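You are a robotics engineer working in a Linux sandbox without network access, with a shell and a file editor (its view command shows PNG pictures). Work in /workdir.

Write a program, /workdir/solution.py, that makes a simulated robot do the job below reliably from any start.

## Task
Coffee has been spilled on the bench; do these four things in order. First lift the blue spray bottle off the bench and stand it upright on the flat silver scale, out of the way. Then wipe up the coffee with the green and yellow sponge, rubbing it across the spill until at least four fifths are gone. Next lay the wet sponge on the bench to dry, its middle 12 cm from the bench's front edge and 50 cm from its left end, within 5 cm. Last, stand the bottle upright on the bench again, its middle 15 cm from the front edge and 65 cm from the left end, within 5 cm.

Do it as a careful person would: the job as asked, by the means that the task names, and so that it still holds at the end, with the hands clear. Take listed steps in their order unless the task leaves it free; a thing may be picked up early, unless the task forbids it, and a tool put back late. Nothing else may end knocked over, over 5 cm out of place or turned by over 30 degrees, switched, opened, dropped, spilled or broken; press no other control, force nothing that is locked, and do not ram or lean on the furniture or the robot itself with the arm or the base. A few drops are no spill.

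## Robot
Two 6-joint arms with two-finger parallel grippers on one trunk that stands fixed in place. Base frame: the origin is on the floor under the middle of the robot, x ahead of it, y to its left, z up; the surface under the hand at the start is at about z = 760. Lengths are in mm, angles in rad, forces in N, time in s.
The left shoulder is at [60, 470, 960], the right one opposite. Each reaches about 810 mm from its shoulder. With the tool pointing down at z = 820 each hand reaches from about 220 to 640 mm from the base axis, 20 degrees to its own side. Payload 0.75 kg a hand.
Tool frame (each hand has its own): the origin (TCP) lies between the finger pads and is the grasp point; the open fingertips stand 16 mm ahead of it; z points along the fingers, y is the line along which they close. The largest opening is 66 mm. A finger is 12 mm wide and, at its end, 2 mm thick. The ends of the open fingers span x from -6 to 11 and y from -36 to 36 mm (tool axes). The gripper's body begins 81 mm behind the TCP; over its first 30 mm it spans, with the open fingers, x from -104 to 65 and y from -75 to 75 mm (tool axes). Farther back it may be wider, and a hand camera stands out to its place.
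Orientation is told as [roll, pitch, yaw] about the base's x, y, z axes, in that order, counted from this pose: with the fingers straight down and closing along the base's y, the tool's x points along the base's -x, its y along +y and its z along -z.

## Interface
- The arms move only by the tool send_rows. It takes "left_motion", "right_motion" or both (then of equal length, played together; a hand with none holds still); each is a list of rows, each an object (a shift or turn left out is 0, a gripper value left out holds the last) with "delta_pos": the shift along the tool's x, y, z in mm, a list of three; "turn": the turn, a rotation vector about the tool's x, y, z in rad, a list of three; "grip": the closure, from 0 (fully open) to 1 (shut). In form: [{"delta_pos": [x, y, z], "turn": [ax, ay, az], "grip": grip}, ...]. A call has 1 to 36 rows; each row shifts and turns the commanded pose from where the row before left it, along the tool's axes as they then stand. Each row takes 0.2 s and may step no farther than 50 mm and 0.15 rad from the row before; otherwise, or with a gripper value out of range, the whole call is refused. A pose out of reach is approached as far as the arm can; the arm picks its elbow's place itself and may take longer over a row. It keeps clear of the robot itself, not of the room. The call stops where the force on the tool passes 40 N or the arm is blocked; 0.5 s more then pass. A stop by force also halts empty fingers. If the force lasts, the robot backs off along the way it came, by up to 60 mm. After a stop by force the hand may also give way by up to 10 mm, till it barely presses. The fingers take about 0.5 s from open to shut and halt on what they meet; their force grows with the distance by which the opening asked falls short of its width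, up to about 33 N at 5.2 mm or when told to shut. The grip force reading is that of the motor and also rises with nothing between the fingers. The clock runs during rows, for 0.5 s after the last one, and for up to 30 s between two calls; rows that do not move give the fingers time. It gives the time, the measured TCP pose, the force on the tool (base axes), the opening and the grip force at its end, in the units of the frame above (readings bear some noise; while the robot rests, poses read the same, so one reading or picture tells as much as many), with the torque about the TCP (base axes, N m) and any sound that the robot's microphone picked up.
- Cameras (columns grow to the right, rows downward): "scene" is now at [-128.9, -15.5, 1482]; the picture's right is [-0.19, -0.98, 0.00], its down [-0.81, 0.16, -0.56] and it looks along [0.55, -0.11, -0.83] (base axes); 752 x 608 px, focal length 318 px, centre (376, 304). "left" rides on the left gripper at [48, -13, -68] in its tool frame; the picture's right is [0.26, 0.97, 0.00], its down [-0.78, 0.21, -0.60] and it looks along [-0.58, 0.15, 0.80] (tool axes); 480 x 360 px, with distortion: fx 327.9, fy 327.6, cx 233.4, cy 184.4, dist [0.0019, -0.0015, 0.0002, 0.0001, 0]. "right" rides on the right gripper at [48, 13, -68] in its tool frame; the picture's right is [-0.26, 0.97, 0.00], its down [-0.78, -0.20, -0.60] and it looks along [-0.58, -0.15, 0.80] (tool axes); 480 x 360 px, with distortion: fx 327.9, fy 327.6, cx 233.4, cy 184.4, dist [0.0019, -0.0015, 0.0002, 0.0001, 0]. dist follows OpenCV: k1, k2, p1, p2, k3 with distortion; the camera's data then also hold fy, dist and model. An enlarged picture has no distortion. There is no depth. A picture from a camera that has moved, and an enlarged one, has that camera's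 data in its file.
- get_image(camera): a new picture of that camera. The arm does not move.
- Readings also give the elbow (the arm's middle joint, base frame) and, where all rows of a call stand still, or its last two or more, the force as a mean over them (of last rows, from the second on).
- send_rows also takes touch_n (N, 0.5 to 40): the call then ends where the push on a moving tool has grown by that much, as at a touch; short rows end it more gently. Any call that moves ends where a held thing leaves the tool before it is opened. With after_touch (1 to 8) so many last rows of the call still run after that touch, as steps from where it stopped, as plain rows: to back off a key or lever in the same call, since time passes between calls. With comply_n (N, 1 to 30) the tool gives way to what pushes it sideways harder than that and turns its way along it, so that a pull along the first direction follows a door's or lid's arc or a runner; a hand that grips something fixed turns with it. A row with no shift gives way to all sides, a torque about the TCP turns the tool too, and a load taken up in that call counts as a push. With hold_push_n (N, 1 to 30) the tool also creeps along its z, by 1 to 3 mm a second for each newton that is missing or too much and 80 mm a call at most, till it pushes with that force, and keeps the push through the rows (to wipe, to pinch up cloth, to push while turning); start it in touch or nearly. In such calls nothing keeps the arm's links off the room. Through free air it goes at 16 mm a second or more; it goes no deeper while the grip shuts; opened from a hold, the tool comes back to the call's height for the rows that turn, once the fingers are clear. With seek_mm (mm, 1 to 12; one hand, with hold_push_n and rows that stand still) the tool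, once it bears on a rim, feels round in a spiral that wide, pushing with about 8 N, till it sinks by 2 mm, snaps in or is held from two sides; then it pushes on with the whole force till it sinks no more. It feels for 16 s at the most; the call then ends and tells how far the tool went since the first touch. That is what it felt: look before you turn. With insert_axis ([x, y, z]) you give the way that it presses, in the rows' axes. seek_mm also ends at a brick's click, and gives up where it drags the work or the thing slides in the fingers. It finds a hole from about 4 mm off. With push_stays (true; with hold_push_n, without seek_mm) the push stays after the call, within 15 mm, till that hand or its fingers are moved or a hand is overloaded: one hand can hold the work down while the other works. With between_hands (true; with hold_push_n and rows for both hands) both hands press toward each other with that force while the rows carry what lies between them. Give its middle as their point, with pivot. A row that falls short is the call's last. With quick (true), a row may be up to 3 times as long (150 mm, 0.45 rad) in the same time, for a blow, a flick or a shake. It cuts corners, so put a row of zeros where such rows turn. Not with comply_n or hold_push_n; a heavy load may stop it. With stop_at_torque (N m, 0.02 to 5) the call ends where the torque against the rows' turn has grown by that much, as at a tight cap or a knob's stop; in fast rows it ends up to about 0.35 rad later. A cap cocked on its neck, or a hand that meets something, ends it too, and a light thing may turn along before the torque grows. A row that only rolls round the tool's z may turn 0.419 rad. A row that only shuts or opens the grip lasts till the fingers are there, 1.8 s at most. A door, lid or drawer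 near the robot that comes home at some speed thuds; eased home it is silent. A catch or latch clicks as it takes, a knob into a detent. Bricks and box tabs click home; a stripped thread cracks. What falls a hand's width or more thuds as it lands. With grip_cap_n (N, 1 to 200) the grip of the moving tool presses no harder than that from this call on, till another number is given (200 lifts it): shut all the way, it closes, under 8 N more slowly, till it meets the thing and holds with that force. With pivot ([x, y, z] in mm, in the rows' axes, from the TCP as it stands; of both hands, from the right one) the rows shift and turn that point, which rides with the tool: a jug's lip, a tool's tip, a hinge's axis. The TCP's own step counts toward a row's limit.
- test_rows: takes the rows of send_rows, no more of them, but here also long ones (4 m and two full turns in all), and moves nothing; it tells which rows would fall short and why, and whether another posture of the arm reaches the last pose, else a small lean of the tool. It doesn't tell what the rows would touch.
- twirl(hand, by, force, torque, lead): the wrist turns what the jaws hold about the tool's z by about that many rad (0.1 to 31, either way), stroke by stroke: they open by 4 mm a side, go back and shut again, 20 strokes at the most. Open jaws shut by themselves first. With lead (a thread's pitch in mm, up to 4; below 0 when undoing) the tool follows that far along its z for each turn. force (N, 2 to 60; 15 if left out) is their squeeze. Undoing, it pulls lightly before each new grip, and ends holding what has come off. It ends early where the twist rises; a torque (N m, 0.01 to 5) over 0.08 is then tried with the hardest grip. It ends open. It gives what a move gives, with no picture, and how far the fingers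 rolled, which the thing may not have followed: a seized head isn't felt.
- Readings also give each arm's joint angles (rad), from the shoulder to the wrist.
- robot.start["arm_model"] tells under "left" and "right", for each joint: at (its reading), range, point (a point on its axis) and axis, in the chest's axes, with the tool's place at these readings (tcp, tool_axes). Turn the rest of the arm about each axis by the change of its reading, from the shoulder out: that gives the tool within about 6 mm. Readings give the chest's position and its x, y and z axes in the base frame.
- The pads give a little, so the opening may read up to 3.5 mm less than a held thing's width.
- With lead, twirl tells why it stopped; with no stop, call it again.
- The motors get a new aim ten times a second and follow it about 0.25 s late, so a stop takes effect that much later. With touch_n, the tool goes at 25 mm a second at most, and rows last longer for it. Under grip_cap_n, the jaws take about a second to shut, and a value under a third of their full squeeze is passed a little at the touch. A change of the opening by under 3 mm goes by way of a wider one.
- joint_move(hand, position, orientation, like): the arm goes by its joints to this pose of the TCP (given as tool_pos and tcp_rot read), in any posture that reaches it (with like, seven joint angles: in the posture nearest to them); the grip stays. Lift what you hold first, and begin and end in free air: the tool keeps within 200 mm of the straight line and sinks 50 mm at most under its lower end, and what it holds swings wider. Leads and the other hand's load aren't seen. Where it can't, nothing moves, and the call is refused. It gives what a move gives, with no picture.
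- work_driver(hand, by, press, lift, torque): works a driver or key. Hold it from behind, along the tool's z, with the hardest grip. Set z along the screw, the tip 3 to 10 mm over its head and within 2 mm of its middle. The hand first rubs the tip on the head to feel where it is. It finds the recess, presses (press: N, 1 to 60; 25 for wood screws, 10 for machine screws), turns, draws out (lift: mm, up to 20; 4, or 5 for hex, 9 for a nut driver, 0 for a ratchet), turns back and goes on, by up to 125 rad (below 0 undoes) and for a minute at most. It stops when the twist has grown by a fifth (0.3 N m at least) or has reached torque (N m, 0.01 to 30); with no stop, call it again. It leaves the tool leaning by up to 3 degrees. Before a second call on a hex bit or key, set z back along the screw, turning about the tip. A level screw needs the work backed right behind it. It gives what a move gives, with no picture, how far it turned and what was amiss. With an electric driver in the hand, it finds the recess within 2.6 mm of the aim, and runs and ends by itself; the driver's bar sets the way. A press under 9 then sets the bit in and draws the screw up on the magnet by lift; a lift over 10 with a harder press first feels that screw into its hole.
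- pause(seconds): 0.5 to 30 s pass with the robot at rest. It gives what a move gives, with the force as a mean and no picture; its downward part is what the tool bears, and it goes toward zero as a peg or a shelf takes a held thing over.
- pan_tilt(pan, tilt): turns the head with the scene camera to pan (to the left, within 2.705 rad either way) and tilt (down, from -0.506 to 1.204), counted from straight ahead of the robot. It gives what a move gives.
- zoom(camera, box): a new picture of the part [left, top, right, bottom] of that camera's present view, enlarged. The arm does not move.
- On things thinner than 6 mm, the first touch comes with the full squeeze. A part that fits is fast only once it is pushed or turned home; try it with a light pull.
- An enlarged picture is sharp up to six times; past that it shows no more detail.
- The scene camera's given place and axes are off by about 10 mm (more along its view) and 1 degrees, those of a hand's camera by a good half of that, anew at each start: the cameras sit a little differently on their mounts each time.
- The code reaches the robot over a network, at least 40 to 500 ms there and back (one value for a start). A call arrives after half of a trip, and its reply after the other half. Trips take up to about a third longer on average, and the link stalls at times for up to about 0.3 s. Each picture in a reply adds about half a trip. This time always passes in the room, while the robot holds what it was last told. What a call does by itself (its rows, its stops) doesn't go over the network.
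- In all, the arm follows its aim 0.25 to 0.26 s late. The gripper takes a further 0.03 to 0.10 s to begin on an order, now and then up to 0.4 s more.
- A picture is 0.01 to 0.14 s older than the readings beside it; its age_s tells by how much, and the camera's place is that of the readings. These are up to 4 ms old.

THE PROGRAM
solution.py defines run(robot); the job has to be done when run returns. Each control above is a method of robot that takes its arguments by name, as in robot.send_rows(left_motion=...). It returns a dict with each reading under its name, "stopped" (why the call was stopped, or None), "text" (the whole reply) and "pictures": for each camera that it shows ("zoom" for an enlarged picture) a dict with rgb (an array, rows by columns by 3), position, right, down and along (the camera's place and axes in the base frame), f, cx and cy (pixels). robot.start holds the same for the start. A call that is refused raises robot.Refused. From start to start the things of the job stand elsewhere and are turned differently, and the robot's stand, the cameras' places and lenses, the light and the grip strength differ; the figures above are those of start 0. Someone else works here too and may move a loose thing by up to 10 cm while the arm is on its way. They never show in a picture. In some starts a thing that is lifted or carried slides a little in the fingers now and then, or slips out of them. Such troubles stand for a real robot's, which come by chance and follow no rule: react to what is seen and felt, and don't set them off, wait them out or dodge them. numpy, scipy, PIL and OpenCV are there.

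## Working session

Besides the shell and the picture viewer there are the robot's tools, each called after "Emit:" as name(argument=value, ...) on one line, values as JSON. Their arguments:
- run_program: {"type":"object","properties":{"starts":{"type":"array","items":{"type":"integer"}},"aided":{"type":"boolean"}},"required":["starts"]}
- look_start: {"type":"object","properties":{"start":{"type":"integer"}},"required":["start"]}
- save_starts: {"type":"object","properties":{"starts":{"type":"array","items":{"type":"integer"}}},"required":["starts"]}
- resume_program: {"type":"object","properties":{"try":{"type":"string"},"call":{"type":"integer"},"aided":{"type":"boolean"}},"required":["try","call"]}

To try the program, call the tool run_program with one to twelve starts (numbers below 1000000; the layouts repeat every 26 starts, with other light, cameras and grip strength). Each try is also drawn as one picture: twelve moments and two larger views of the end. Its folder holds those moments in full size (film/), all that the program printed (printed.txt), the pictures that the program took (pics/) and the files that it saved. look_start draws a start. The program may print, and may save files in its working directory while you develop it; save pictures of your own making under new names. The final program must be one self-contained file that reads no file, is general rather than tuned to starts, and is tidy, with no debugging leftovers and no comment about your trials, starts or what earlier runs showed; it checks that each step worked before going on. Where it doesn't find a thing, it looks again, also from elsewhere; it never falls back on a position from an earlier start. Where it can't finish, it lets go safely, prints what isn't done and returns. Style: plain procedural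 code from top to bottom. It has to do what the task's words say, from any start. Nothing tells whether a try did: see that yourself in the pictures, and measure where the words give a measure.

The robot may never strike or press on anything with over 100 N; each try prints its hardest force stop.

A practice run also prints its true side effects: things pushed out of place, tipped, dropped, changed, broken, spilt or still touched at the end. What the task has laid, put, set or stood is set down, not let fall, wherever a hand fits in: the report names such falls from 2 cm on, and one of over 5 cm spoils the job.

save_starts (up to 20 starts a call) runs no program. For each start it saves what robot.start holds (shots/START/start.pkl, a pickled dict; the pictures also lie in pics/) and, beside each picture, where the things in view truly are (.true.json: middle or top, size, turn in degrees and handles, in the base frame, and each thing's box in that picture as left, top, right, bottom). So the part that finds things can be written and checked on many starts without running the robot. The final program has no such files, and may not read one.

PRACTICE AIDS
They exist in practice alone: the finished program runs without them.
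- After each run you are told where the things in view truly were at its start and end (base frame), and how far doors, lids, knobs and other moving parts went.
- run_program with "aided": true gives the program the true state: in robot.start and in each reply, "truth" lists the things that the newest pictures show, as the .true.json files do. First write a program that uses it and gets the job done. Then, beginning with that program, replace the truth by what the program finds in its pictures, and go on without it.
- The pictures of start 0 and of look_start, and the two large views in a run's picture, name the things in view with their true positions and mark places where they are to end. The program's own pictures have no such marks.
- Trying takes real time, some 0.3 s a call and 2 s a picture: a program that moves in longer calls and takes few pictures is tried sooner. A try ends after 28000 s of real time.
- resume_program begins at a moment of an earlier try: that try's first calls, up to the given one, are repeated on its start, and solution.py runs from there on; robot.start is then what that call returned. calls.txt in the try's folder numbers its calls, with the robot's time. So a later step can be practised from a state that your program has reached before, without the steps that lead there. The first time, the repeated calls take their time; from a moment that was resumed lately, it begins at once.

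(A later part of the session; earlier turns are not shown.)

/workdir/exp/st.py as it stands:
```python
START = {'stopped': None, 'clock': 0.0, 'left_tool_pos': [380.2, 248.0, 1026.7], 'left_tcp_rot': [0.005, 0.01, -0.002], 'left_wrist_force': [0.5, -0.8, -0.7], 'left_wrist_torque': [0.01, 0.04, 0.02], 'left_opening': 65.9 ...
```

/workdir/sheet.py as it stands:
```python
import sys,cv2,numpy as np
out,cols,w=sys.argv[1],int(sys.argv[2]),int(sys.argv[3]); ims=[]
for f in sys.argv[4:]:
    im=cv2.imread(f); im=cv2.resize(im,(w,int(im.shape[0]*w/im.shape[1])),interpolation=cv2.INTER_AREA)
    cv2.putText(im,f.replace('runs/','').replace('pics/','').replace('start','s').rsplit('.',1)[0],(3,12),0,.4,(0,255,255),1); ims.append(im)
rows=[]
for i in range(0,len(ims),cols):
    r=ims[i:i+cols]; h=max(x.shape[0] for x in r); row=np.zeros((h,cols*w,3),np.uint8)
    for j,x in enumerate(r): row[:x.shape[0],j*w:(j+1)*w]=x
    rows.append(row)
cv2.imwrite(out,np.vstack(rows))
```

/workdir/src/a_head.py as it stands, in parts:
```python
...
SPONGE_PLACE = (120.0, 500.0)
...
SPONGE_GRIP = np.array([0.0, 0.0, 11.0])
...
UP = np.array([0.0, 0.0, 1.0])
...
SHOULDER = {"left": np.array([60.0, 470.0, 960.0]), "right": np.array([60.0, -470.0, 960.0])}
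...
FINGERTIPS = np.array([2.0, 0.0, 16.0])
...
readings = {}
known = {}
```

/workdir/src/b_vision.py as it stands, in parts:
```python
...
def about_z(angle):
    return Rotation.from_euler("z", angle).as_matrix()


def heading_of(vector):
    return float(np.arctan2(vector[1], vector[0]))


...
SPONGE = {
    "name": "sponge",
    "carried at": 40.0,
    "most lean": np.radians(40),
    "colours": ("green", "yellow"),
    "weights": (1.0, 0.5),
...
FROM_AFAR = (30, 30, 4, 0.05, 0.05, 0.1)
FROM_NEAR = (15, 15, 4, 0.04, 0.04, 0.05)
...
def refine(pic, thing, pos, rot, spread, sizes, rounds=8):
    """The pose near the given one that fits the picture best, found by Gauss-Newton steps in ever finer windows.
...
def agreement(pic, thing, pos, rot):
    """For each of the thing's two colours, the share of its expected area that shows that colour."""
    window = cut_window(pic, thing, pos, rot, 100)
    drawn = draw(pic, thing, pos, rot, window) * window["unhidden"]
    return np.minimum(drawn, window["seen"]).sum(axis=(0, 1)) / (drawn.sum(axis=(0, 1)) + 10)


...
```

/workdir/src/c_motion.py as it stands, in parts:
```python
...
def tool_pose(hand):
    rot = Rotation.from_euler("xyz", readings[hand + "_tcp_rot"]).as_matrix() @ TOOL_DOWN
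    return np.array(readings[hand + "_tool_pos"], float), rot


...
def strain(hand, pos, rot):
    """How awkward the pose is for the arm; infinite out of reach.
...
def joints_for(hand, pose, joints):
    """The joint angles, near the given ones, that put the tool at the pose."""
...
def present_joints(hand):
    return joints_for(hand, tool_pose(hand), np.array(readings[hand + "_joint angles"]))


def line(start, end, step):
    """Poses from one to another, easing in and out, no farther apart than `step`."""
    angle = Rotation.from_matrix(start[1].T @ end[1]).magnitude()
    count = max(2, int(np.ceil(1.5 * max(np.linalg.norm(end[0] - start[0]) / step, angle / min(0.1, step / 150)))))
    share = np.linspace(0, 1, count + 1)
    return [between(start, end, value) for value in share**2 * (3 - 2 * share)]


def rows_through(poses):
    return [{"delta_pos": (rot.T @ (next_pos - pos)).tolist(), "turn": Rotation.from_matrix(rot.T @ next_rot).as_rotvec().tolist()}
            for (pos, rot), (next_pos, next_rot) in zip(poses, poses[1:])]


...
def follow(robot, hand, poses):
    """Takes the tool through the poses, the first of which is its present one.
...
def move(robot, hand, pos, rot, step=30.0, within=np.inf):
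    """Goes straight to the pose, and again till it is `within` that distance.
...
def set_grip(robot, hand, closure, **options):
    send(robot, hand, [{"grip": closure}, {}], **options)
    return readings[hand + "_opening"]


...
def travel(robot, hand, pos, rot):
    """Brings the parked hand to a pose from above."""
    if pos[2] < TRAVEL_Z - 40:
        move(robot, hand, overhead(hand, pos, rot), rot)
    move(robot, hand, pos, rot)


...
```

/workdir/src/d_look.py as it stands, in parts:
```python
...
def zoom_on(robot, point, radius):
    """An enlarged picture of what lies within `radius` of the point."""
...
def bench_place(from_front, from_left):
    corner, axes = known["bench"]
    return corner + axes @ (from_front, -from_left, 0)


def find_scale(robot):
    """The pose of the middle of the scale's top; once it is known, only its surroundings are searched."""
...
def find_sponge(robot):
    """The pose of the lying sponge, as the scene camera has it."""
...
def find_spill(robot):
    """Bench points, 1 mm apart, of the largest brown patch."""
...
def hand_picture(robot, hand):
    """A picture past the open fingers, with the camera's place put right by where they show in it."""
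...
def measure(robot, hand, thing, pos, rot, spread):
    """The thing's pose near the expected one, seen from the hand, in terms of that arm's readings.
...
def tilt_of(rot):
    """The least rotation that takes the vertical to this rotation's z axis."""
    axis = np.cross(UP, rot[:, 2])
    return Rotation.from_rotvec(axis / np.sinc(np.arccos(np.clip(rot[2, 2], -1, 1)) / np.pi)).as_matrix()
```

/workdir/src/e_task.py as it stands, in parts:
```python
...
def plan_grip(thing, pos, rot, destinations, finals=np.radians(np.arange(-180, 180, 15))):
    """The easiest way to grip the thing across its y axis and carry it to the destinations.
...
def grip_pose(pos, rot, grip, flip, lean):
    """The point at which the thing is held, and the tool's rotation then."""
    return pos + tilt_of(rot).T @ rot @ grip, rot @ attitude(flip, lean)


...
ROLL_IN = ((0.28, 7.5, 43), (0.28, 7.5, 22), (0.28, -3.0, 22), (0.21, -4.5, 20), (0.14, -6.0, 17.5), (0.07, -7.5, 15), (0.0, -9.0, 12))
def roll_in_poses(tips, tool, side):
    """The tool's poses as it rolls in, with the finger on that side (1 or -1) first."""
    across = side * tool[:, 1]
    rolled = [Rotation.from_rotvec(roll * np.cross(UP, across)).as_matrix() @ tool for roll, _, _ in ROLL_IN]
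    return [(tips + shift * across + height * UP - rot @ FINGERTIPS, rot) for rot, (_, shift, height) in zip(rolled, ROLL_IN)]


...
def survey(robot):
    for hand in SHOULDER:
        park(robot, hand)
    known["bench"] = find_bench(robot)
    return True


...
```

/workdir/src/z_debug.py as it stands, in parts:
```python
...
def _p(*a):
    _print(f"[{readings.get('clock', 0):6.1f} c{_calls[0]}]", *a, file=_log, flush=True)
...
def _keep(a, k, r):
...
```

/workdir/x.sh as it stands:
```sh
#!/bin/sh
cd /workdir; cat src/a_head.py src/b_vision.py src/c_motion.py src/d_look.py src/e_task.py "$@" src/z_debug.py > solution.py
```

```bash
cd /workdir && cat > exp/e8.py <<'EOF'
def run(robot):
    readings.update(START); known["arms"] = START["arm_model"]
    readings.update(robot.pause(seconds=0.5))
    hand = "left"
    _p("joints", np.round(readings["left_joint angles"], 2).tolist(), tool_pose(hand)[0])
    pos, rot = tool_pose(hand)
    tool = about_z(np.radians(-85.4)) @ rot
    poses = line((pos, rot), (np.array([438.0, -2.0, 1013.0]), tool), 20.0)
    j = present_joints(hand)
    for p in poses:
        j = joints_for(hand, p, j); _p("model", np.round(j, 2).tolist(), round(float(strain(hand, *p)), 2))
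    r = robot.test_rows(left_motion=rows_through(poses)); _p(r["text"][:900])
    r = robot.send_rows(left_motion=rows_through(poses)); _p(r["text"][:1200]); readings.update(r)
    pos, rot = tool_pose(hand)
    poses = line((pos, rot), (np.array([438.0, -2.0, 1013.0]), tool), 20.0)
    r = robot.test_rows(left_motion=rows_through(poses)); _p(r["text"][:900])
EOF
./x.sh exp/st.py exp/e8.py
```

```text
(no output)
```

Emit:
resume_program(try="019_start10", call=24, aided=true)

```text
start 10: the program ran to its end; ended at 55 s after 4 calls; force stops 0; side effects: spray is still touched; sponge was laid on the spill, not wiped over it; picture: runs/020_start10/film.png
truly, at the start (base frame, mm): glass cleaner bottle middle [479.0, 15.0, 872.0], turned -6.0 degrees; flat digital scale pan top [428.0, -150.0, 778.0], turned -90.0 degrees; bench sponge middle [493.0, 204.0, 776.0]; bench front top [460.0, -300.0, 760.0], turned -90.0 degrees; glass cleaner bottle trigger middle [448.0, 18.0, 940.0], turned to -0.0 degrees (shut 0.0, open 20.0); flat digital scale middle [410.0, -150.0, 769.0], turned -90.0 degrees; flat digital scale tare button middle [324.0, -205.0, 779.0], slid to -0.0 (shut 0.0, open 2.0); undersize washer middle [569.0, -72.0, 765.0], turned -90.0 degrees; black hex nut middle [570.0, -33.0, 767.0], turned -70.0 degrees; thin hex bolt middle [566.0, 8.0, 768.0], turned -12.0 degrees; blue goods tray middle [590.0, -30.0, 771.0], turned -90.0 degrees; large washer middle [610.0, -70.0, 765.0], turned -90.0 degrees; long hex bolt middle [610.0, 10.0, 769.0], turned 10.0 degrees; pen middle [575.0, 150.0, 765.0], turned -94.0 degrees; clear lot key middle [675.0, 69.0, 804.0], slid to -0.0 (shut 0.0, open 4.0); grey console cable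 middle [685.0, -84.0, 765.0]
truly, at the end (base frame, mm): glass cleaner bottle middle [422.0, 7.0, 936.0], turned -91.0 degrees; flat digital scale pan top [428.0, -150.0, 778.0], turned -90.0 degrees; bench sponge middle [493.0, 204.0, 776.0]; bench front top [460.0, -300.0, 760.0], turned -90.0 degrees; flat digital scale middle [410.0, -150.0, 769.0], turned -90.0 degrees; black hex nut middle [570.0, -33.0, 767.0], turned -70.0 degrees; undersize washer middle [569.0, -72.0, 765.0], turned -90.0 degrees; blue goods tray middle [590.0, -30.0, 771.0], turned -90.0 degrees; large washer middle [610.0, -70.0, 765.0], turned -90.0 degrees; flat digital scale tare button middle [324.0, -205.0, 779.0], slid to -0.0 (shut 0.0, open 2.0); pen middle [575.0, 150.0, 765.0], turned -94.0 degrees; clear lot key middle [675.0, 69.0, 804.0], slid to -0.0 (shut 0.0, open 4.0); add to lot key middle [675.0, 123.0, 804.0], slid to -0.0 (shut 0.0, open 4.0); grey console cable middle [685.0, -84.0, 765.0]; measure key middle [675.0, 177.0, 804.0], slid to -0.0 (shut 0.0, open 4.0); field knob middle [739.0, 78.0, 828.0], turned to -35.0 degrees (shut -35.0, open 35.0)
truly, parts that move: glass cleaner bottle trigger turns from 0 (shut) to 20 (open) degrees: -0 at the start, -0 to -0 on the way, -0 at the end; flat digital scale tare button slides from 0 (shut) to 2 (open) mm: -0 at the start, -0 to -0 on the way, -0 at the end; clear lot key slides from 0 (shut) to 4 (open) mm: -0 at the start, -0 to -0 on the way, -0 at the end; add to lot key slides from 0 (shut) to 4 (open) mm: -0 at the start, -0 to -0 on the way, -0 at the end; measure key slides from 0 (shut) to 4 (open) mm: -0 at the start, -0 to -0 on the way, -0 at the end; field knob turns from -35 (shut) to 35 (open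) degrees: -35 at the start, -35 to -35 on the way, -35 at the end
```

```bash
cd /workdir && cat runs/020_start10/log.txt
```

```text
[  48.2 c1] joints [1.02, 0.56, 0.0, 1.29, -1.25, 0.89, 1.58] [ 503.1   32.1 1014. ]
[  48.2 c1] model [1.02, 0.57, 0.0, 1.29, -1.25, 0.89, 1.58] 0.21
[  48.2 c1] model [1.02, 0.56, 0.0, 1.3, -1.26, 0.88, 1.58] 0.2
[  48.2 c1] model [1.02, 0.55, 0.0, 1.32, -1.26, 0.86, 1.59] 0.16
[  48.2 c1] model [1.01, 0.53, 0.0, 1.35, -1.28, 0.81, 1.59] 0.11
[  48.2 c1] model [1.0, 0.51, 0.0, 1.39, -1.3, 0.76, 1.59] 0.06
[  48.2 c1] model [0.99, 0.48, 0.0, 1.44, -1.32, 0.69, 1.59] 0.02
[  48.2 c1] model [0.98, 0.45, 0.0, 1.48, -1.35, 0.61, 1.59] 0.0
[  48.2 c1] model [0.96, 0.43, 0.0, 1.53, -1.38, 0.51, 1.59] 0.0
[  48.2 c1] model [0.94, 0.4, 0.0, 1.57, -1.42, 0.41, 1.59] 0.0
[  48.2 c1] model [0.92, 0.38, 0.0, 1.61, -1.47, 0.31, 1.59] 0.13
[  48.2 c1] model [0.89, 0.36, 0.0, 1.63, -1.53, 0.2, 1.59] 0.66
[  48.2 c1] model [0.86, 0.35, 0.0, 1.65, -1.62, 0.08, 1.64] 1.61
[  48.2 c1] model [0.83, 0.35, 0.0, 1.65, -1.62, -0.03, 1.58] 2.13
[  48.2 c1] model [0.8, 0.35, 0.0, 1.66, -1.54, -0.15, 1.45] 1.01
[  48.2 c1] model [0.77, 0.36, 0.0, 1.64, -1.61, -0.26, 1.47] 0.31
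[  48.2 c1] model [0.75, 0.37, 0.0, 1.62, -1.66, -0.37, 1.47] 0.02
[  48.2 c1] model [0.72, 0.38, 0.0, 1.6, -1.7, -0.47, 1.47] 0.0
[  48.2 c1] model [0.7, 0.4, 0.0, 1.57, -1.74, -0.56, 1.46] 0.0
[  48.2 c1] model [0.69, 0.42, 0.0, 1.54, -1.77, -0.64, 1.46] 0.0
[  48.2 c1] model [0.68, 0.44, 0.0, 1.5, -1.79, -0.71, 1.46] 0.0
[  48.2 c1] model [0.67, 0.46, 0.0, 1.47, -1.81, -0.76, 1.46] 0.01
[  48.2 c1] model [0.66, 0.47, 0.0, 1.45, -1.83, -0.8, 1.45] 0.02
[  48.2 c1] model [0.66, 0.48, 0.0, 1.44, -1.83, -0.83, 1.45] 0.03
[  48.2 c1] model [0.66, 0.49, 0.0, 1.43, -1.84, -0.84, 1.45] 0.03
[  48.2 c2] every row is in reach
[  48.2 c3] clock: 54.8
left_tool_pos: [437.8, 0.9, 1038.7]
left_tcp_rot: [0.129, -1.171, -1.656]
left_wrist_force: [-16.8, 10.4, -5.5]
left_wrist_torque: [-0.03, 0.02, 0.38]
left_opening: 23.7
left_finger_force: 23.0
left_joint angles: [0.66, 0.431, 0.0, 1.45, -1.827, -0.805, 1.459]
left_elbow: [201.9, 360.0, 1207.9]
right_tool_pos: [310.1, -503.2, 1072.0]
right_tcp_rot: [0.033, -0.007, -0.124]
right_wrist_force: [-2.7, 0.2, -0.3]
right_wrist_torque: [-0.06, 0.0, -0.05]
right_opening: 66.0
right_finger_force: 0.1
right_joint angles: [-0.159, -0.356, 0.0, 1.894, 0.033, 1.599, -0.035]
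right_elbow: [12.0, -462.0, 1261.9]
left joints allow a turn about the tool's z of: [4.538, -1.571]
chest position: [-0.0, 0.0, 959.9]
chest axes: [[1.0, 0.0, -0.0001], [0.0, 1.0, 0.0], [0.0001, 0.0, 1.0]]
head pan, tilt: [0.148, 0.951]
[  54.8 c4] every row is in reach
```

```bash
cd /workdir && for r in runs/01[5-9]_*; do echo "== $r"; grep -A3 "set_grip -> [45][0-9]\." $r/log.txt | sed 's/ \+/ /g' | awk '{ if ($0 ~ /set_grip/) printf "%s |", $0; else if ($0 ~ / op /) printf " op %s", $NF; } END {print ""}' | cut -c1-200; grep "plan_grip" $r/log.txt | sed 's/.*-> //' | tr '\n' ' ' | cut -c1-260; echo; done
```

```text
== runs/015_start18


== runs/016_start0

(0.32, right, 3.14, 0.50, 1.31)  (0.34, right, 3.14, 0.50, 1.57)  (1.46, left, 0.00, 0.70, -0.79)  

== runs/016_start10

(6.15, left, 3.14, 1.33, -0.79)  (0.91, left, 3.14, 1.33, -1.57)  (6.15, left, 3.14, 1.33, -0.79)  (0.91, left, 3.14, 1.33, -1.57)  (6.15, left, 3.14, 1.33, -0.79)  (0.92, left, 3.14, 1.33, -1.57)  (6.15, left, 3.14, 1.33, -0.79)  (0.91, left, 3.14, 1.33, -1.5

== runs/016_start12
[ 115.8 c55] set_grip -> 51.70 [404.1 70.8 780.8] 4.0 | op 51.7 op 51.7 op 51.7
(0.28, right, 3.14, 0.50, 1.57)  (0.27, right, 3.14, 0.50, 1.57)  (1.17, left, 3.14, 0.52, -1.31)  (0.19, right, 3.14, 0.33, 1.31)  

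== runs/016_start18
[ 143.1 c92] set_grip -> 50.80 [515.2 197.2 787.2] 3.7 | op 50.8 op 50.8 op 50.8
(6.75, left, 3.14, 1.33, -1.31)  (0.73, left, 3.14, 1.33, -1.57)  (0.58, right, 0.00, 1.16, 1.57)  (0.57, left, 3.14, 1.16, -1.57)  (0.30, left, 3.14, 0.26, -1.05)  (0.54, right, 0.00, 0.99, 1.31)  (0.54, right, 0.00, 0.99, 1.31)  (0.54, right, 0.00, 0.99, 1.3

== runs/017_start0
[ 83.0 c53] set_grip -> 52.40 [332.9 207. 785.6] 4.5 | op 49.8 op 49.8 op 50.0
(0.32, right, 3.14, 0.50, 1.31)  (0.34, right, 3.14, 0.50, 1.57)  (1.95, left, 3.14, 0.52, -1.05)  (0.17, right, 3.14, 0.33, 1.31)  

== runs/017_start10
[ 223.0 c129] set_grip -> 49.70 [498.6 205. 787.4] 4.7 | op 44.6 op 44.6 op 44.6
(6.15, left, 3.14, 1.33, -0.79)  (0.94, left, 3.14, 1.16, -1.57)  (6.15, left, 3.14, 1.33, -0.79)  (1.15, left, 3.14, 0.99, -1.57)  (0.60, right, 0.00, 1.16, 1.57)  (0.64, right, 0.00, 1.33, 1.57)  (0.31, left, 0.00, 0.17, -0.79)  (1.00, right, 0.00, 1.16, 1.3

== runs/017_start18
[ 136.7 c89] set_grip -> 52.20 [511.2 199.4 784.6] 4.4 | op 49.7 op 49.7 op 49.7
(6.75, left, 3.14, 1.33, -1.31)  (0.72, left, 3.14, 1.33, -1.57)  (0.57, right, 0.00, 1.16, 1.57)  (0.56, left, 3.14, 1.16, -1.57)  (0.26, left, 3.14, 0.26, -1.31)  (0.54, right, 0.00, 0.99, 1.31)  

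== runs/017_start19

(1.50, right, 3.14, 1.16, 0.26)  (1.67, right, 3.14, 0.99, 1.57)  (0.17, right, 3.14, 0.33, 0.52)  (0.88, right, 3.14, 0.83, 1.57)  (0.42, left, 0.00, 0.35, -0.79)  

== runs/017_start2
[ 154.7 c84] set_grip -> 51.10 [348. 225.1 785.2] 4.4 | op 51.1 op 47.0 op 47.3
(0.53, left, 3.14, 0.99, -1.31)  (0.34, left, 3.14, 0.66, -1.57)  (0.19, right, 0.00, 0.33, 1.31)  (0.18, right, 0.00, 0.17, 1.57)  (0.03, left, 0.00, 0.00, 0.00)  (0.52, right, 0.00, 0.99, 1.31)  

== runs/018_start19


== runs/019_start1
[ 109.3 c65] set_grip -> 50.30 [391.1 145.7 789.2] 4.3 | op 41.4 op 32.2
(0.66, right, 0.00, 0.99, 1.83)  (0.66, right, 0.00, 1.16, 1.57)  (1.08, left, 3.14, 0.70, -1.31)  

== runs/019_start10
[ 215.4 c127] set_grip -> 51.80 [496.7 209. 784. ] 5.0 | op 46.7 op 46.0 op 46.0
(6.18, left, 3.14, 1.33, -0.79)  (0.96, left, 3.14, 1.16, -1.57)  (6.16, left, 3.14, 1.33, -1.31)  (0.91, left, 3.14, 0.83, -1.57)  (6.16, left, 3.14, 1.33, -1.31)  (1.03, left, 3.14, 0.99, -1.57)  (0.68, right, 0.00, 1.16, 1.57)  (0.65, left, 3.14, 1.33, -1.5

== runs/019_start13
[ 129.1 c87] set_grip -> 50.80 [365.9 198.4 785.2] 4.4 | op 49.5 op 49.5 op 49.8
(4.54, left, 3.14, 1.33, -0.79)  (0.50, left, 3.14, 0.99, -1.57)  (0.48, right, 0.00, 0.99, 1.57)  (0.49, right, 0.00, 0.99, 1.57)  (0.24, left, 3.14, 0.09, -1.31)  (0.51, right, 0.00, 0.99, 1.31)  

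== runs/019_start19
[ 98.4 c60] set_grip -> 50.90 [378.5 206.2 789.5] 4.1 | op 46.8 op 46.8 op 47.0
(1.50, right, 3.14, 1.16, 0.52)  (1.69, right, 3.14, 0.99, 1.57)  (0.42, left, 3.14, 0.26, -1.05)  (0.63, right, 3.14, 0.83, 1.05)  

== runs/019_start3
[ 95.9 c61] set_grip -> 51.10 [368.6 209. 788.1] 5.0 | op 51.1 op 51.1 op 51.1
(0.55, right, 0.00, 0.99, 1.57)  (0.55, right, 0.00, 0.99, 1.57)  (0.32, left, 3.14, 0.26, -1.05)  (0.39, right, 0.00, 0.66, 1.05)  
```

View /workdir/runs/019_start1/film.png

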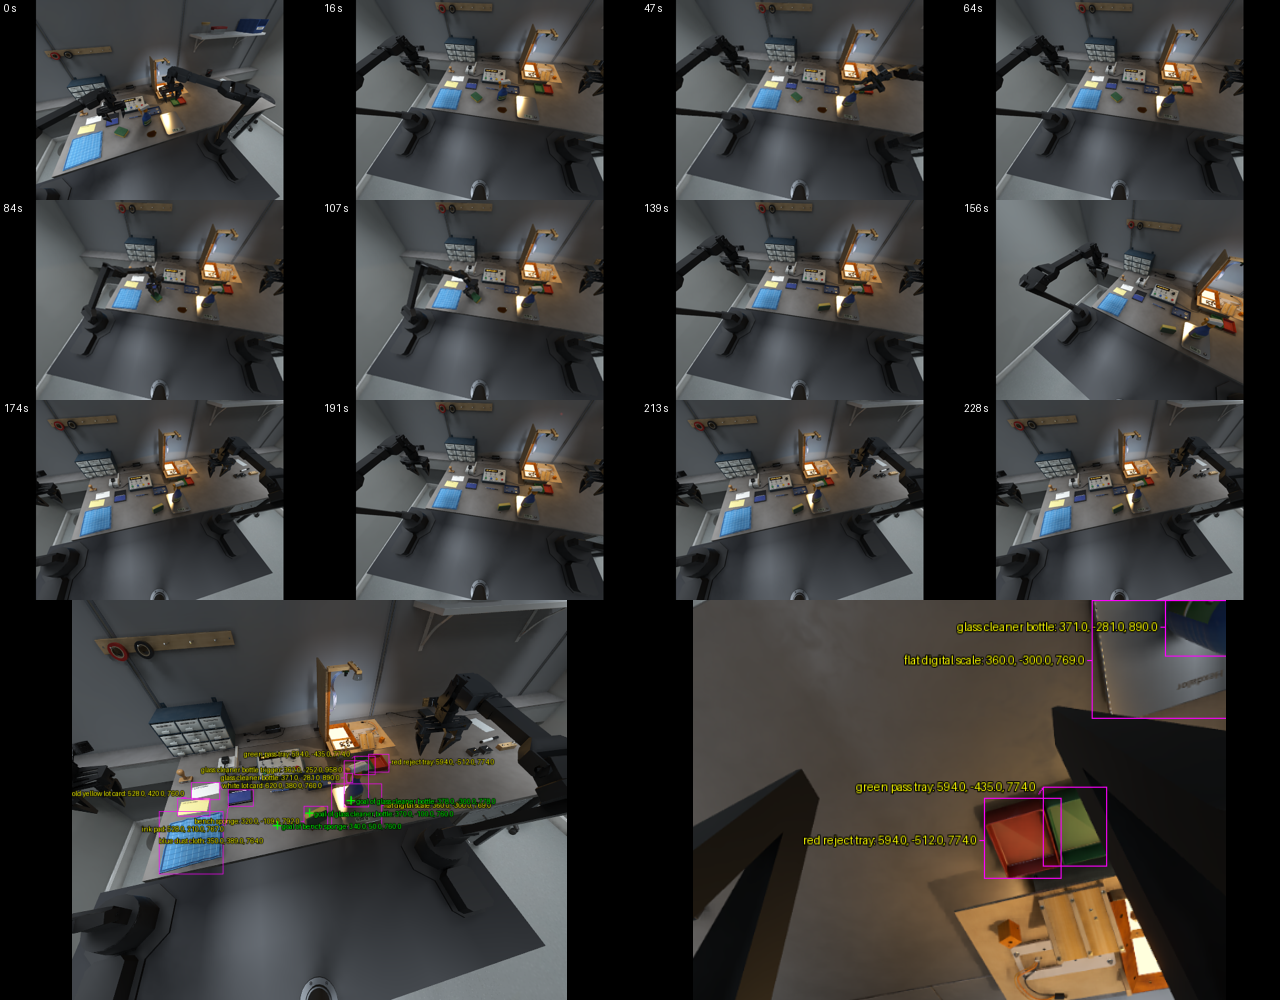

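```bash
cd /workdir && cat > exp/e9.py <<'EOF'
def tr(robot, tag):
    robot.get_image(camera="left")
    t = _truth.get("bench sponge")
    _p(tag, "op", readings["left_opening"], "ff", readings["left_finger_force"], "tcp", tool_pose("left")[0], {k: v for k, v in t.items() if k in ("centre", "tilt", "top_z", "turn", "yaw")})
def run(robot):
    readings.update(START); known["arms"] = START["arm_model"]
    readings.update(robot.pause(seconds=0.5)); known["scene"] = robot.get_image(camera="scene")["pictures"]["scene"]
    hand = "left"
    held, tool = tool_pose(hand)
    tr(robot, "begin"); _p(_truth.get("bench sponge"))
    for dz, opening in ((-6, 58), (-6, 55), (0, 58), (-6, 51), (0, 55), (0, 51)):
        move(robot, hand, held + dz * UP, tool, 4.0, within=2.0)
        set_grip(robot, hand, 1 - opening / 66)
        tr(robot, f"gripped {dz} {opening}")
        move(robot, hand, held + (24 + dz) * UP, tool, 12.0)
        tr(robot, "lifted")
        move(robot, hand, held + (24 + dz) * UP + (0, -60, 0), tool, 25.0)
        move(robot, hand, held + (24 + dz) * UP, tool, 25.0)
        tr(robot, "carried")
        zoom_on(robot, held, 90)
        move(robot, hand, held + dz * UP, tool, 6.0, within=2.5)
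        set_grip(robot, hand, 0.0)
        tr(robot, "released")
EOF
./x.sh exp/st.py exp/e9.py
```

```text
(no output)
```

Emit:
resume_program(try="019_start1", call=64, aided=true)

```text
start 1: the program ran to its end; ended at 191 s after 91 calls; force stops 0; side effects: sponge was laid on the spill, not wiped over it; picture: runs/021_start1/film.png
truly, at the start (base frame, mm): glass cleaner bottle middle [422.0, -81.0, 872.0], turned -65.0 degrees; flat digital scale pan top [378.0, -300.0, 778.0], turned -90.0 degrees; bench sponge middle [394.0, 132.0, 776.0]; bench front top [410.0, -450.0, 760.0], turned -90.0 degrees; glass cleaner bottle trigger middle [409.0, -54.0, 940.0], turned to -0.0 degrees (shut 0.0, open 20.0); flat digital scale middle [360.0, -300.0, 769.0], turned -90.0 degrees; flat digital scale tare button middle [274.0, -355.0, 779.0], slid to -0.0 (shut 0.0, open 2.0); pen middle [525.0, 0.0, 765.0], turned -94.0 degrees; ink pad middle [528.0, 210.0, 767.0], turned -90.0 degrees; count key middle [625.0, 81.0, 804.0], slid to -0.0 (shut 0.0, open 4.0); undersize washer middle [519.0, -222.0, 765.0], turned -90.0 degrees; black hex nut middle [520.0, -183.0, 767.0], turned -70.0 degrees; measure key middle [625.0, 27.0, 804.0], slid to -0.0 (shut 0.0, open 4.0); blue goods tray middle [540.0, -180.0, 771.0], turned -90.0 degrees; add to lot key middle [625.0, -27.0, 804.0], slid to -0.0 (shut 0.0, open 4.0); ink pad lid middle [602.0, 210.0, 765.0], turned to 182.0 degrees (shut 0.0, open 182.0)
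truly, at the end (base frame, mm): glass cleaner bottle middle [371.0, -281.0, 890.0], turned -73.0 degrees; flat digital scale pan top [378.0, -300.0, 778.0], turned -90.0 degrees; bench sponge middle [381.0, 118.0, 793.0]; bench front top [410.0, -450.0, 760.0], turned -90.0 degrees; ink pad middle [528.0, 210.0, 767.0], turned -90.0 degrees; pen middle [525.0, 0.0, 765.0], turned -94.0 degrees; ink pad lid middle [602.0, 210.0, 765.0], turned to 182.0 degrees (shut 0.0, open 182.0); count key middle [625.0, 81.0, 804.0], slid to -0.0 (shut 0.0, open 4.0); blue dust cloth middle [350.0, 389.0, 764.0], its own corners [[234.0, 493.0, 764.0], [245.0, 276.0, 763.0], [463.0, 287.0, 767.0], [453.0, 502.0, 765.0]], 100% lying open; measure key middle [625.0, 27.0, 804.0], slid to -0.0 (shut 0.0, open 4.0); glass cleaner bottle trigger middle [362.0, -252.0, 958.0], turned to -0.0 degrees (shut 0.0, open 20.0); add to lot key middle [625.0, -27.0, 804.0], slid to -0.0 (shut 0.0, open 4.0); old yellow lot card middle [528.0, 420.0, 760.0], its own corners [[493.0, 485.0, 760.0], [487.0, 358.0, 760.0], [563.0, 354.0, 760.0], [569.0, 481.0, 760.0]], 100% lying open; rig console cord middle [695.0, 221.0, 780.0]; clear lot key middle [625.0, -81.0, 804.0], slid to -0.0 (shut 0.0, open 4.0); flat digital scale tare button middle [274.0, -355.0, 779.0], slid to -0.0 (shut 0.0, open 2.0)
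truly, parts that move: glass cleaner bottle trigger turns from 0 (shut) to 20 (open) degrees: -0 at the start, -0 to -0 on the way, -0 at the end; flat digital scale tare button slides from 0 (shut) to 2 (open) mm: -0 at the start, -0 to -0 on the way, -0 at the end; count key slides from 0 (shut) to 4 (open) mm: -0 at the start, -0 to -0 on the way, -0 at the end; measure key slides from 0 (shut) to 4 (open) mm: -0 at the start, -0 to -0 on the way, -0 at the end; add to lot key slides from 0 (shut) to 4 (open) mm: -0 at the start, -0 to -0 on the way, -0 at the end; ink pad lid turns from 0 (shut) to 182 (open) degrees: 182 at the start, 182 to 182 on the way, 182 at the end; field knob turns from -35 (shut) to 35 (open) degrees: -35 at the start, -35 to -35 on the way, -35 at the end; top lamp switch turns from -22 (shut) to 22 (open) degrees: 22 at the start, 22 to 22 on the way, 22 at the end
```

```bash
cd /workdir && grep -v " move \|set_grip" runs/021_start1/log.txt | sed 's/ \+/ /g' | cut -c1-260
```

```text
[ 108.0 c3] begin op 66.0 ff 0.1 tcp [391.7 145. 790.9] {'centre': [383.0, 140.0, 782.0], 'top_z': 808.0}
[ 108.0 c3] {'name': 'bench sponge', 'centre': [383.0, 140.0, 782.0], 'corners': [[436.0, 157.0, 778.0], [382.0, 195.0, 785.0], [331.0, 125.0, 787.0], [382.0, 85.0, 781.0]], 'top_z': 808.0}
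[ 114.2 c9] gripped -6 58 op 57.4 ff 0.1 tcp [393.3 144.4 782.5] {'centre': [386.0, 139.0, 793.0], 'top_z': 825.0}
[ 115.9 c11] lifted op 57.6 ff 0.1 tcp [391.2 148.7 799.1] {'centre': [385.0, 140.0, 793.0], 'top_z': 825.0}
[ 119.1 c14] carried op 57.6 ff 0.0 tcp [390.2 144.7 802.6] {'centre': [383.0, 124.0, 793.0], 'top_z': 825.0}
[ 123.5 c19] released op 65.6 ff 0.1 tcp [392.6 145.9 783.1] {'centre': [383.0, 124.0, 793.0], 'top_z': 825.0}
[ 126.0 c22] gripped -6 55 op 54.6 ff 0.0 tcp [392.3 144.3 784.7] {'centre': [383.0, 124.0, 793.0], 'top_z': 825.0}
[ 127.7 c24] lifted op 54.6 ff 0.0 tcp [390.6 145.7 801.8] {'centre': [383.0, 124.0, 793.0], 'top_z': 825.0}
[ 130.8 c27] carried op 54.6 ff 0.0 tcp [391.4 143.5 802.9] {'centre': [383.0, 123.0, 793.0], 'top_z': 825.0}
[ 136.3 c33] released op 65.6 ff 0.1 tcp [389.7 145. 783.4] {'centre': [383.0, 123.0, 793.0], 'top_z': 825.0}
[ 140.4 c37] gripped 0 58 op 57.6 ff 0.1 tcp [391.4 144.2 791.2] {'centre': [383.0, 123.0, 793.0], 'top_z': 825.0}
[ 141.9 c39] lifted op 57.6 ff 0.1 tcp [393.1 146.1 813.2] {'centre': [383.0, 123.0, 793.0], 'top_z': 825.0}
[ 145.1 c42] carried op 57.6 ff 0.1 tcp [390.4 145.7 808.5] {'centre': [383.0, 123.0, 793.0], 'top_z': 825.0}
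[ 151.7 c49] released op 65.6 ff 0.0 tcp [390.9 145.4 789.8] {'centre': [383.0, 123.0, 793.0], 'top_z': 825.0}
[ 154.2 c52] gripped -6 51 op 50.6 ff 0.1 tcp [393.1 144.6 785.7] {'centre': [383.0, 123.0, 793.0], 'top_z': 825.0}
[ 155.7 c54] lifted op 50.6 ff 0.1 tcp [389.6 146.1 800.7] {'centre': [383.0, 123.0, 793.0], 'top_z': 825.0}
[ 159.0 c57] carried op 50.6 ff 0.0 tcp [390.6 143.3 803.2] {'centre': [382.0, 119.0, 793.0], 'top_z': 825.0}
[ 164.5 c63] released op 65.6 ff 0.1 tcp [392.3 144.2 785.5] {'centre': [382.0, 119.0, 793.0], 'top_z': 825.0}
[ 168.5 c67] gripped 0 55 op 54.6 ff 0.1 tcp [390.9 146.3 790.7] {'centre': [382.0, 119.0, 793.0], 'top_z': 825.0}
[ 170.2 c69] lifted op 54.6 ff 0.1 tcp [389.6 146.5 812.4] {'centre': [382.0, 119.0, 793.0], 'top_z': 825.0}
[ 173.3 c72] carried op 54.6 ff 0.1 tcp [390.7 143.6 807.7] {'centre': [381.0, 120.0, 793.0], 'top_z': 825.0}
[ 177.8 c77] released op 65.6 ff 0.1 tcp [393.4 145.2 790. ] {'centre': [381.0, 120.0, 793.0], 'top_z': 825.0}
[ 180.3 c80] gripped 0 51 op 50.6 ff 0.0 tcp [391.2 144.5 789.2] {'centre': [381.0, 120.0, 793.0], 'top_z': 825.0}
[ 182.0 c82] lifted op 50.6 ff 0.3 tcp [389.5 147.1 808.9] {'centre': [381.0, 120.0, 793.0], 'top_z': 825.0}
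[ 185.2 c85] carried op 50.6 ff 0.2 tcp [388.7 143.4 811.2] {'centre': [381.0, 118.0, 793.0], 'top_z': 825.0}
[ 190.9 c91] released op 65.6 ff 0.1 tcp [391. 143.3 791.2] {'centre': [381.0, 118.0, 793.0], 'top_z': 825.0}
```

```bash
cd /workdir && cat > exp/e10.py <<'EOF'
def tr(robot, tag, pos):
    zoom_on(robot, pos, 80); robot.get_image(camera="left")
    t = _truth.get("bench sponge"); tcp, tool = tool_pose("left")
    _p(tag, "tips", [tcp + tool @ (2, s * 33, 16) for s in (1, -1)], t["centre"], t["top_z"], [c[2] for c in t["corners"]], round(np.degrees(heading_of(np.subtract(t["corners"][1], t["corners"][2]))), 1))
def run(robot):
    readings.update(START); known["arms"] = START["arm_model"]
    readings.update(robot.pause(seconds=0.5)); known["scene"] = robot.get_image(camera="scene")["pictures"]["scene"]
    hand = "left"; flip, lean = np.pi, np.radians(40)
    pos, rot = np.array([393.7, 129.7, 764.4]), Rotation.from_rotvec(np.radians([-1.3, -0.9, 0])).as_matrix() @ about_z(np.radians(46.7))
    tips, tool = grip_pose(pos, rot, SPONGE_GRIP, flip, lean)
    nearer = np.sign(tool[:, 1] @ (SHOULDER[hand] - tips))
    side = min((nearer, -nearer), key=lambda side: max(strain(hand, *roll_in_poses(tips, tool, side)[1]), 0.3))
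    _p("side", side, nearer, tool[:, 1])
    for k, pose in enumerate(roll_in_poses(tips, tool, side)):
        move(robot, hand, *pose, 5.0, within=2.5)
        tr(robot, f"step {k}", pos)
    pos, rot = measure(robot, hand, SPONGE, pos + ROLL_IN[-1][1] * side * tool[:, 1], rot, FROM_NEAR)
    tips = grip_pose(pos, rot, SPONGE_GRIP, flip, lean)[0]
    move(robot, hand, tips - tool @ FINGERTIPS, tool, 4.0, within=3.0)
    tr(robot, f"down", pos)
EOF
./x.sh exp/st.py exp/e10.py
```

```text
(no output)
```

Emit:
resume_program(try="019_start1", call=47, aided=true)

```text
start 1: the program ran to its end; ended at 110 s after 34 calls; force stops 0; side effects: sponge was laid on the spill, not wiped over it; picture: runs/022_start1/film.png
truly, at the start (base frame, mm): glass cleaner bottle middle [422.0, -81.0, 872.0], turned -65.0 degrees; flat digital scale pan top [378.0, -300.0, 778.0], turned -90.0 degrees; bench sponge middle [394.0, 132.0, 776.0]; bench front top [410.0, -450.0, 760.0], turned -90.0 degrees; glass cleaner bottle trigger middle [409.0, -54.0, 940.0], turned to -0.0 degrees (shut 0.0, open 20.0); flat digital scale middle [360.0, -300.0, 769.0], turned -90.0 degrees; flat digital scale tare button middle [274.0, -355.0, 779.0], slid to -0.0 (shut 0.0, open 2.0); pen middle [525.0, 0.0, 765.0], turned -94.0 degrees; ink pad middle [528.0, 210.0, 767.0], turned -90.0 degrees; count key middle [625.0, 81.0, 804.0], slid to -0.0 (shut 0.0, open 4.0); undersize washer middle [519.0, -222.0, 765.0], turned -90.0 degrees; black hex nut middle [520.0, -183.0, 767.0], turned -70.0 degrees; measure key middle [625.0, 27.0, 804.0], slid to -0.0 (shut 0.0, open 4.0); blue goods tray middle [540.0, -180.0, 771.0], turned -90.0 degrees; add to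 lot key middle [625.0, -27.0, 804.0], slid to -0.0 (shut 0.0, open 4.0); ink pad lid middle [602.0, 210.0, 765.0], turned to 182.0 degrees (shut 0.0, open 182.0)
truly, at the end (base frame, mm): glass cleaner bottle middle [371.0, -281.0, 890.0], turned -73.0 degrees; flat digital scale pan top [378.0, -300.0, 778.0], turned -90.0 degrees; bench sponge middle [376.0, 138.0, 793.0]; bench front top [410.0, -450.0, 760.0], turned -90.0 degrees; ink pad middle [528.0, 210.0, 767.0], turned -90.0 degrees; pen middle [525.0, 0.0, 765.0], turned -94.0 degrees; ink pad lid middle [602.0, 210.0, 765.0], turned to 182.0 degrees (shut 0.0, open 182.0); count key middle [625.0, 81.0, 804.0], slid to -0.0 (shut 0.0, open 4.0); blue dust cloth middle [350.0, 389.0, 764.0], its own corners [[234.0, 493.0, 764.0], [245.0, 276.0, 763.0], [463.0, 287.0, 767.0], [453.0, 502.0, 765.0]], 100% lying open; measure key middle [625.0, 27.0, 804.0], slid to -0.0 (shut 0.0, open 4.0); glass cleaner bottle trigger middle [362.0, -252.0, 958.0], turned to -0.0 degrees (shut 0.0, open 20.0); add to lot key middle [625.0, -27.0, 804.0], slid to -0.0 (shut 0.0, open 4.0); old yellow lot card middle [528.0, 420.0, 760.0], its own corners [[493.0, 485.0, 760.0], [487.0, 358.0, 760.0], [563.0, 354.0, 760.0], [569.0, 481.0, 760.0]], 100% lying open; rig console cord middle [695.0, 221.0, 780.0]; clear lot key middle [625.0, -81.0, 804.0], slid to -0.0 (shut 0.0, open 4.0); flat digital scale tare button middle [274.0, -355.0, 779.0], slid to -0.0 (shut 0.0, open 2.0)
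truly, parts that move: glass cleaner bottle trigger turns from 0 (shut) to 20 (open) degrees: -0 at the start, -0 to -0 on the way, -0 at the end; flat digital scale tare button slides from 0 (shut) to 2 (open) mm: -0 at the start, -0 to -0 on the way, -0 at the end; count key slides from 0 (shut) to 4 (open) mm: -0 at the start, -0 to -0 on the way, -0 at the end; measure key slides from 0 (shut) to 4 (open) mm: -0 at the start, -0 to -0 on the way, -0 at the end; add to lot key slides from 0 (shut) to 4 (open) mm: -0 at the start, -0 to -0 on the way, -0 at the end; ink pad lid turns from 0 (shut) to 182 (open) degrees: 182 at the start, 182 to 182 on the way, 182 at the end; field knob turns from -35 (shut) to 35 (open) degrees: -35 at the start, -35 to -35 on the way, -35 at the end; top lamp switch turns from -22 (shut) to 22 (open) degrees: 22 at the start, 22 to 22 on the way, 22 at the end
```

```bash
cd /workdir && sed 's/ \+/ /g; s/array//g' runs/022_start1/log.txt | cut -c1-220; python3 sheet.py /tmp/s.png 4 330 $(ls runs/022_start1/pics/*_zoom.png) $(ls runs/022_start1/pics/*_left.png | tail -9 | sed 8d)
```

```text
[ 85.0 c2] side 1.0 -1.0 [ 0.7 -0.7 0. ]
[ 90.3 c6] move l at [406.1 129.6 830.5] err [-1.6 0.9 -1.2] rot 0.4 w 538 F [ 18. -12. -6.] op 66.0
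[ 90.3 c8] step 0 tips [([420.8, 103.7, 809. ]), ([374.2, 147.3, 825.9])] [394.0, 132.0, 776.0] 792.0 [763.0, 777.0, 789.0, 777.0] 53.1
[ 93.9 c10] move l at [408.8 128.7 810.3] err [ 1.1 0. -0.4] rot 0.4 w 539 F [-17. 11. 4.] op 66.0
[ 93.9 c12] step 1 tips [([423.6, 102.6, 789.1]), ([377.1, 146.5, 805.3])] [394.0, 132.0, 776.0] 792.0 [763.0, 777.0, 789.0, 777.0] 53.1
[ 97.1 c14] move l at [400.8 136.5 810.4] err [0.8 0.6 0. ] rot 0.2 w 528 F [10. -5. -7.] op 66.0
[ 97.1 c16] step 2 tips [([415.6, 110.5, 789.1]), ([369. , 154.2, 805.5])] [387.0, 136.0, 776.0] 792.0 [763.0, 789.0, 777.0, 789.0] 54.5
[ 99.1 c17] move l at [398.8 137.5 808.5] err [ 0.5 -0. -0. ] rot 0.3 w 516 F [ 19. -12. -8.] op 66.0
[ 99.1 c19] step 3 tips [([414.6, 110.5, 789.3]), ([367.3, 154.9, 801.3])] [387.0, 136.0, 776.0] 792.0 [763.0, 789.0, 777.0, 789.0] 54.5
[ 101.0 c20] move l at [396.1 138.9 806.8] err [-0.4 -0.3 0.7] rot 0.3 w 503 F [ 20. -12. -8.] op 66.0
[ 101.0 c22] step 4 tips [([412.9, 111.1, 789.6]), ([365. , 155.9, 797.2])] [387.0, 136.0, 776.0] 792.0 [763.0, 789.0, 777.0, 789.0] 54.5
[ 102.9 c23] move l at [395.1 139.8 805. ] err [ 0.4 -1.1 1.3] rot 0.5 w 491 F [ 18. -11. -8.] op 66.0
[ 102.9 c25] step 5 tips [([412.6, 111. , 790.4]), ([364.7, 156.4, 792.7])] [387.0, 136.0, 776.0] 792.0 [763.0, 789.0, 789.0, 764.0] 54.2
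[ 105.7 c27] move l at [393.5 141.7 802.8] err [ 0.6 -0.8 2.2] rot 0.4 w 478 F [ 8. -4. 2.] op 66.0
[ 105.7 c29] step 6 tips [([411.8, 112.3, 790.4]), ([363.7, 157.5, 788.2])] [386.0, 137.0, 778.0] 797.0 [768.0, 788.0, 789.0, 769.0] 53.8
[ 105.7 c30] measure -> ([386.5 135.9 764.5], <yaw 46.2 z [-1.8 1.6]>) d [-0.6 0. 0.4] in tool [-2.8 -1.3 10.6] fit0 q [91. 87.] err [ 0.5 -1.1 2.5]
[ 110.0 c32] move l at [389.7 143.3 787.9] err [-2.6 0.7 -1.1] rot 0.4 w 476 F [-14. 9. 9.] op 66.0
[ 110.0 c34] down tips [([407.9, 114. , 775.2]), ([359.8, 159.2, 773.7])] [382.0, 132.0, 794.0] 828.0 [810.0, 778.0, 777.0, 811.0] 38.5
```

View /tmp/s.png

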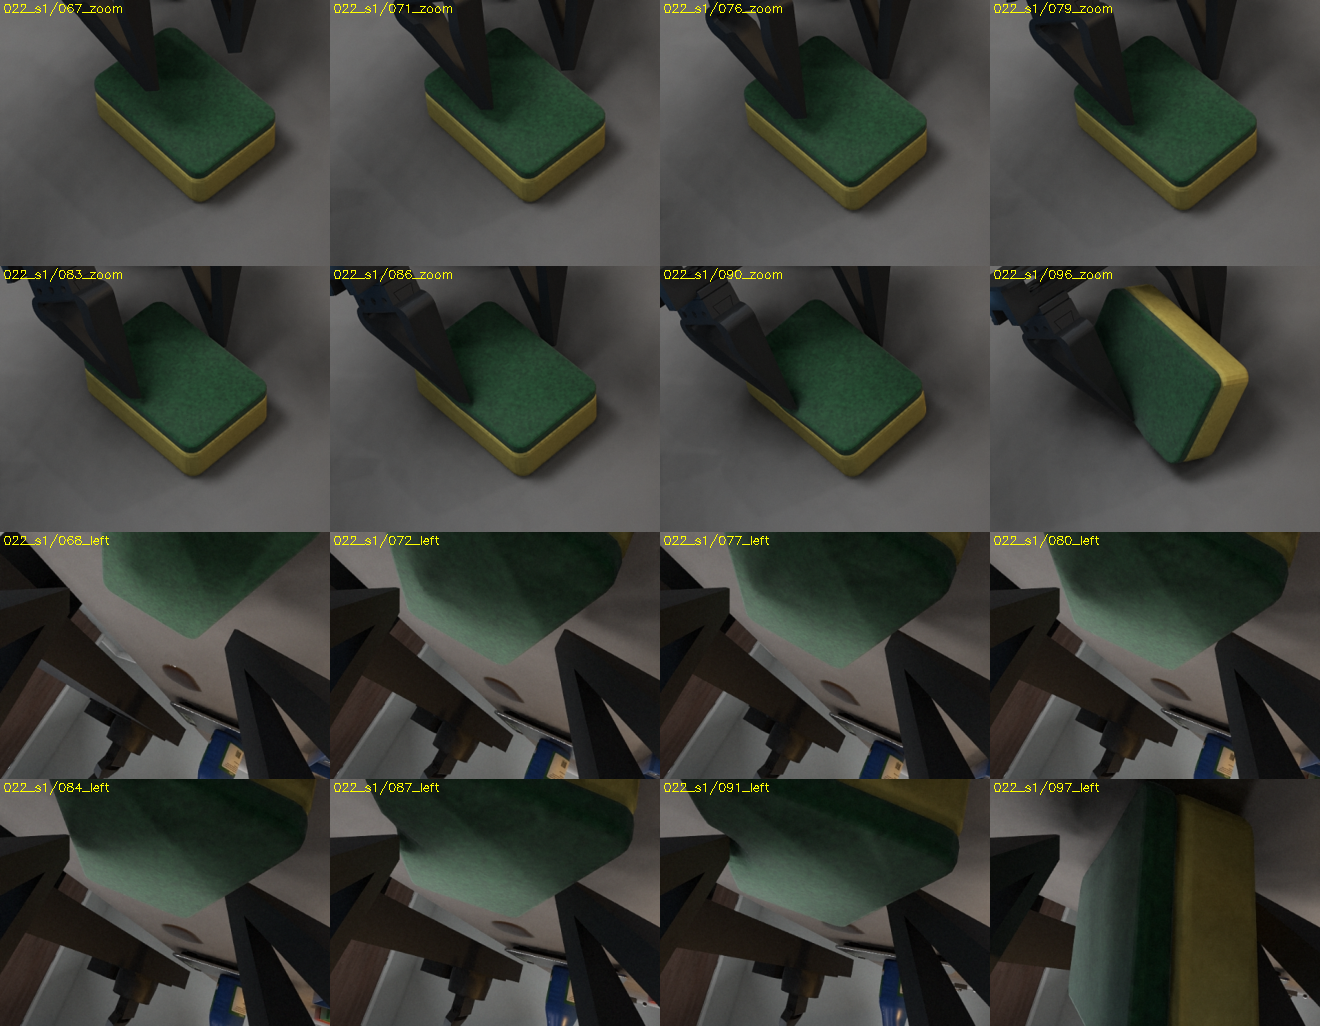

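```bash
cd /workdir && cat > exp/e11.py <<'EOF'
ROLL_IN = ((0.28, 7.5, 43), (0.28, 7.5, 22), (0.22, -4.0, 20), (0.0, -20.0, 9))
def roll_in_pose(tips, tool, side, stage):
    roll, shift, height = (np.interp(stage, range(len(ROLL_IN)), column) for column in np.transpose(ROLL_IN))
    across = side * tool[:, 1]
    rot = Rotation.from_rotvec(roll * np.cross(UP, across)).as_matrix() @ tool
    return tips + shift * across + height * UP - rot @ FINGERTIPS, rot
def tr():
    t = _truth.get("bench sponge"); return np.array(t["centre"]), t["top_z"]
LOOSE = (15, 15, 8, 0.2, 0.2, 0.1)
def look(robot, hand, pos, rot):
    pic = hand_picture(robot, hand); tcp, tool = tool_pose(hand)
    found, r = refine(pic, SPONGE, tcp + tilt_of(rot) @ (pos - tcp), rot, LOOSE, (22, 60, 130))
    agreement(pic, SPONGE, found, r); k = _keep((), {}, None)
    rel = Rotation.from_matrix(rot.T @ r).as_rotvec()
    return f"rel {np.degrees(rel)} tips {np.array([((tcp + tool @ (2, s * 33, 16)) - found) @ r for s in (1, -1)]).ravel()} {k}"
def run(robot):
    readings.update(robot.start); known.update(arms=robot.start["arm_model"], biases=[np.zeros(3)], failed=[])
    survey(robot); known["scale"] = find_scale(robot)
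    seen = find_sponge(robot); spill = find_spill(robot)
    _, hand, flip, lean, final = plan_grip(SPONGE, *seen, [spill.mean(axis=0), bench_place(*SPONGE_PLACE)])
    grips = [grip_pose(seen[0], seen[1], SPONGE_GRIP, flip, share * lean) for share in (1, 0.5, 0)]
    views = [(tips + tool @ (25, 0, -130), tool) for tips, tool in grips]
    travel(robot, hand, *min(views, key=lambda view: max(strain(hand, *view), 0.3)))
    pos, rot = measure(robot, hand, SPONGE, *seen, FROM_AFAR)
    tips, tool = grip_pose(pos, rot, SPONGE_GRIP, flip, lean)
    nearer = np.sign(tool[:, 1] @ (SHOULDER[hand] - tips))
    side = min((nearer, -nearer), key=lambda side: max(strain(hand, *roll_in_pose(tips, tool, side, 1)), 0.3))
    for trial in range(6):
        tips, tool = grip_pose(pos, rot, SPONGE_GRIP, flip, lean)
        move(robot, hand, *roll_in_pose(tips + 4 * UP, tool, side, 0), 12.0)
        pos, rot = measure(robot, hand, SPONGE, pos, rot, FROM_NEAR); c0 = tr()[0]
        tips, tool = grip_pose(pos, rot, SPONGE_GRIP, flip, lean)
        for stage in (0, 1): move(robot, hand, *roll_in_pose(tips, tool, side, stage), 5.0, within=2.5)
        follow(robot, hand, [tool_pose(hand)] + [roll_in_pose(tips, tool, side, stage) for stage in np.linspace(1, 3, 25)[1:]])
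        err = (tool_pose(hand)[0] - roll_in_pose(tips, tool, side, 3)[0])
        z0 = pos[2]; pos = pos + ROLL_IN[-1][1] * side * tool[:, 1]
        txt = look(robot, hand, pos, rot); c1, top = tr()
        _p("TRIAL", trial, "side", side * nearer, f"lean {np.degrees(lean):.0f} z {z0:.1f} err {err @ tool[:, 1] * side:.1f} {err[2]:.1f} pushed {(c0 - c1) @ tool[:, 1] * side:.0f} top {top}", txt)
        if top < 796:
            pos, rot = measure(robot, hand, SPONGE, pos, rot, FROM_NEAR)
            tips = grip_pose(pos, rot, SPONGE_GRIP, flip, lean)[0]
            move(robot, hand, tips - tool @ FINGERTIPS, tool, 4.0, within=3.0)
            txt = look(robot, hand, pos, rot); _p("   DOWN", tr()[1], txt)
        here, turned = tool_pose(hand)
        move(robot, hand, here + 45 * UP, turned, 6.0)
        pos, rot = measure(robot, hand, SPONGE, pos, rot, FROM_AFAR)
        if tr()[1] > 800: _p("ON EDGE"); return
        side = -side
EOF
./x.sh exp/e11.py
```

```text
(no output)
```

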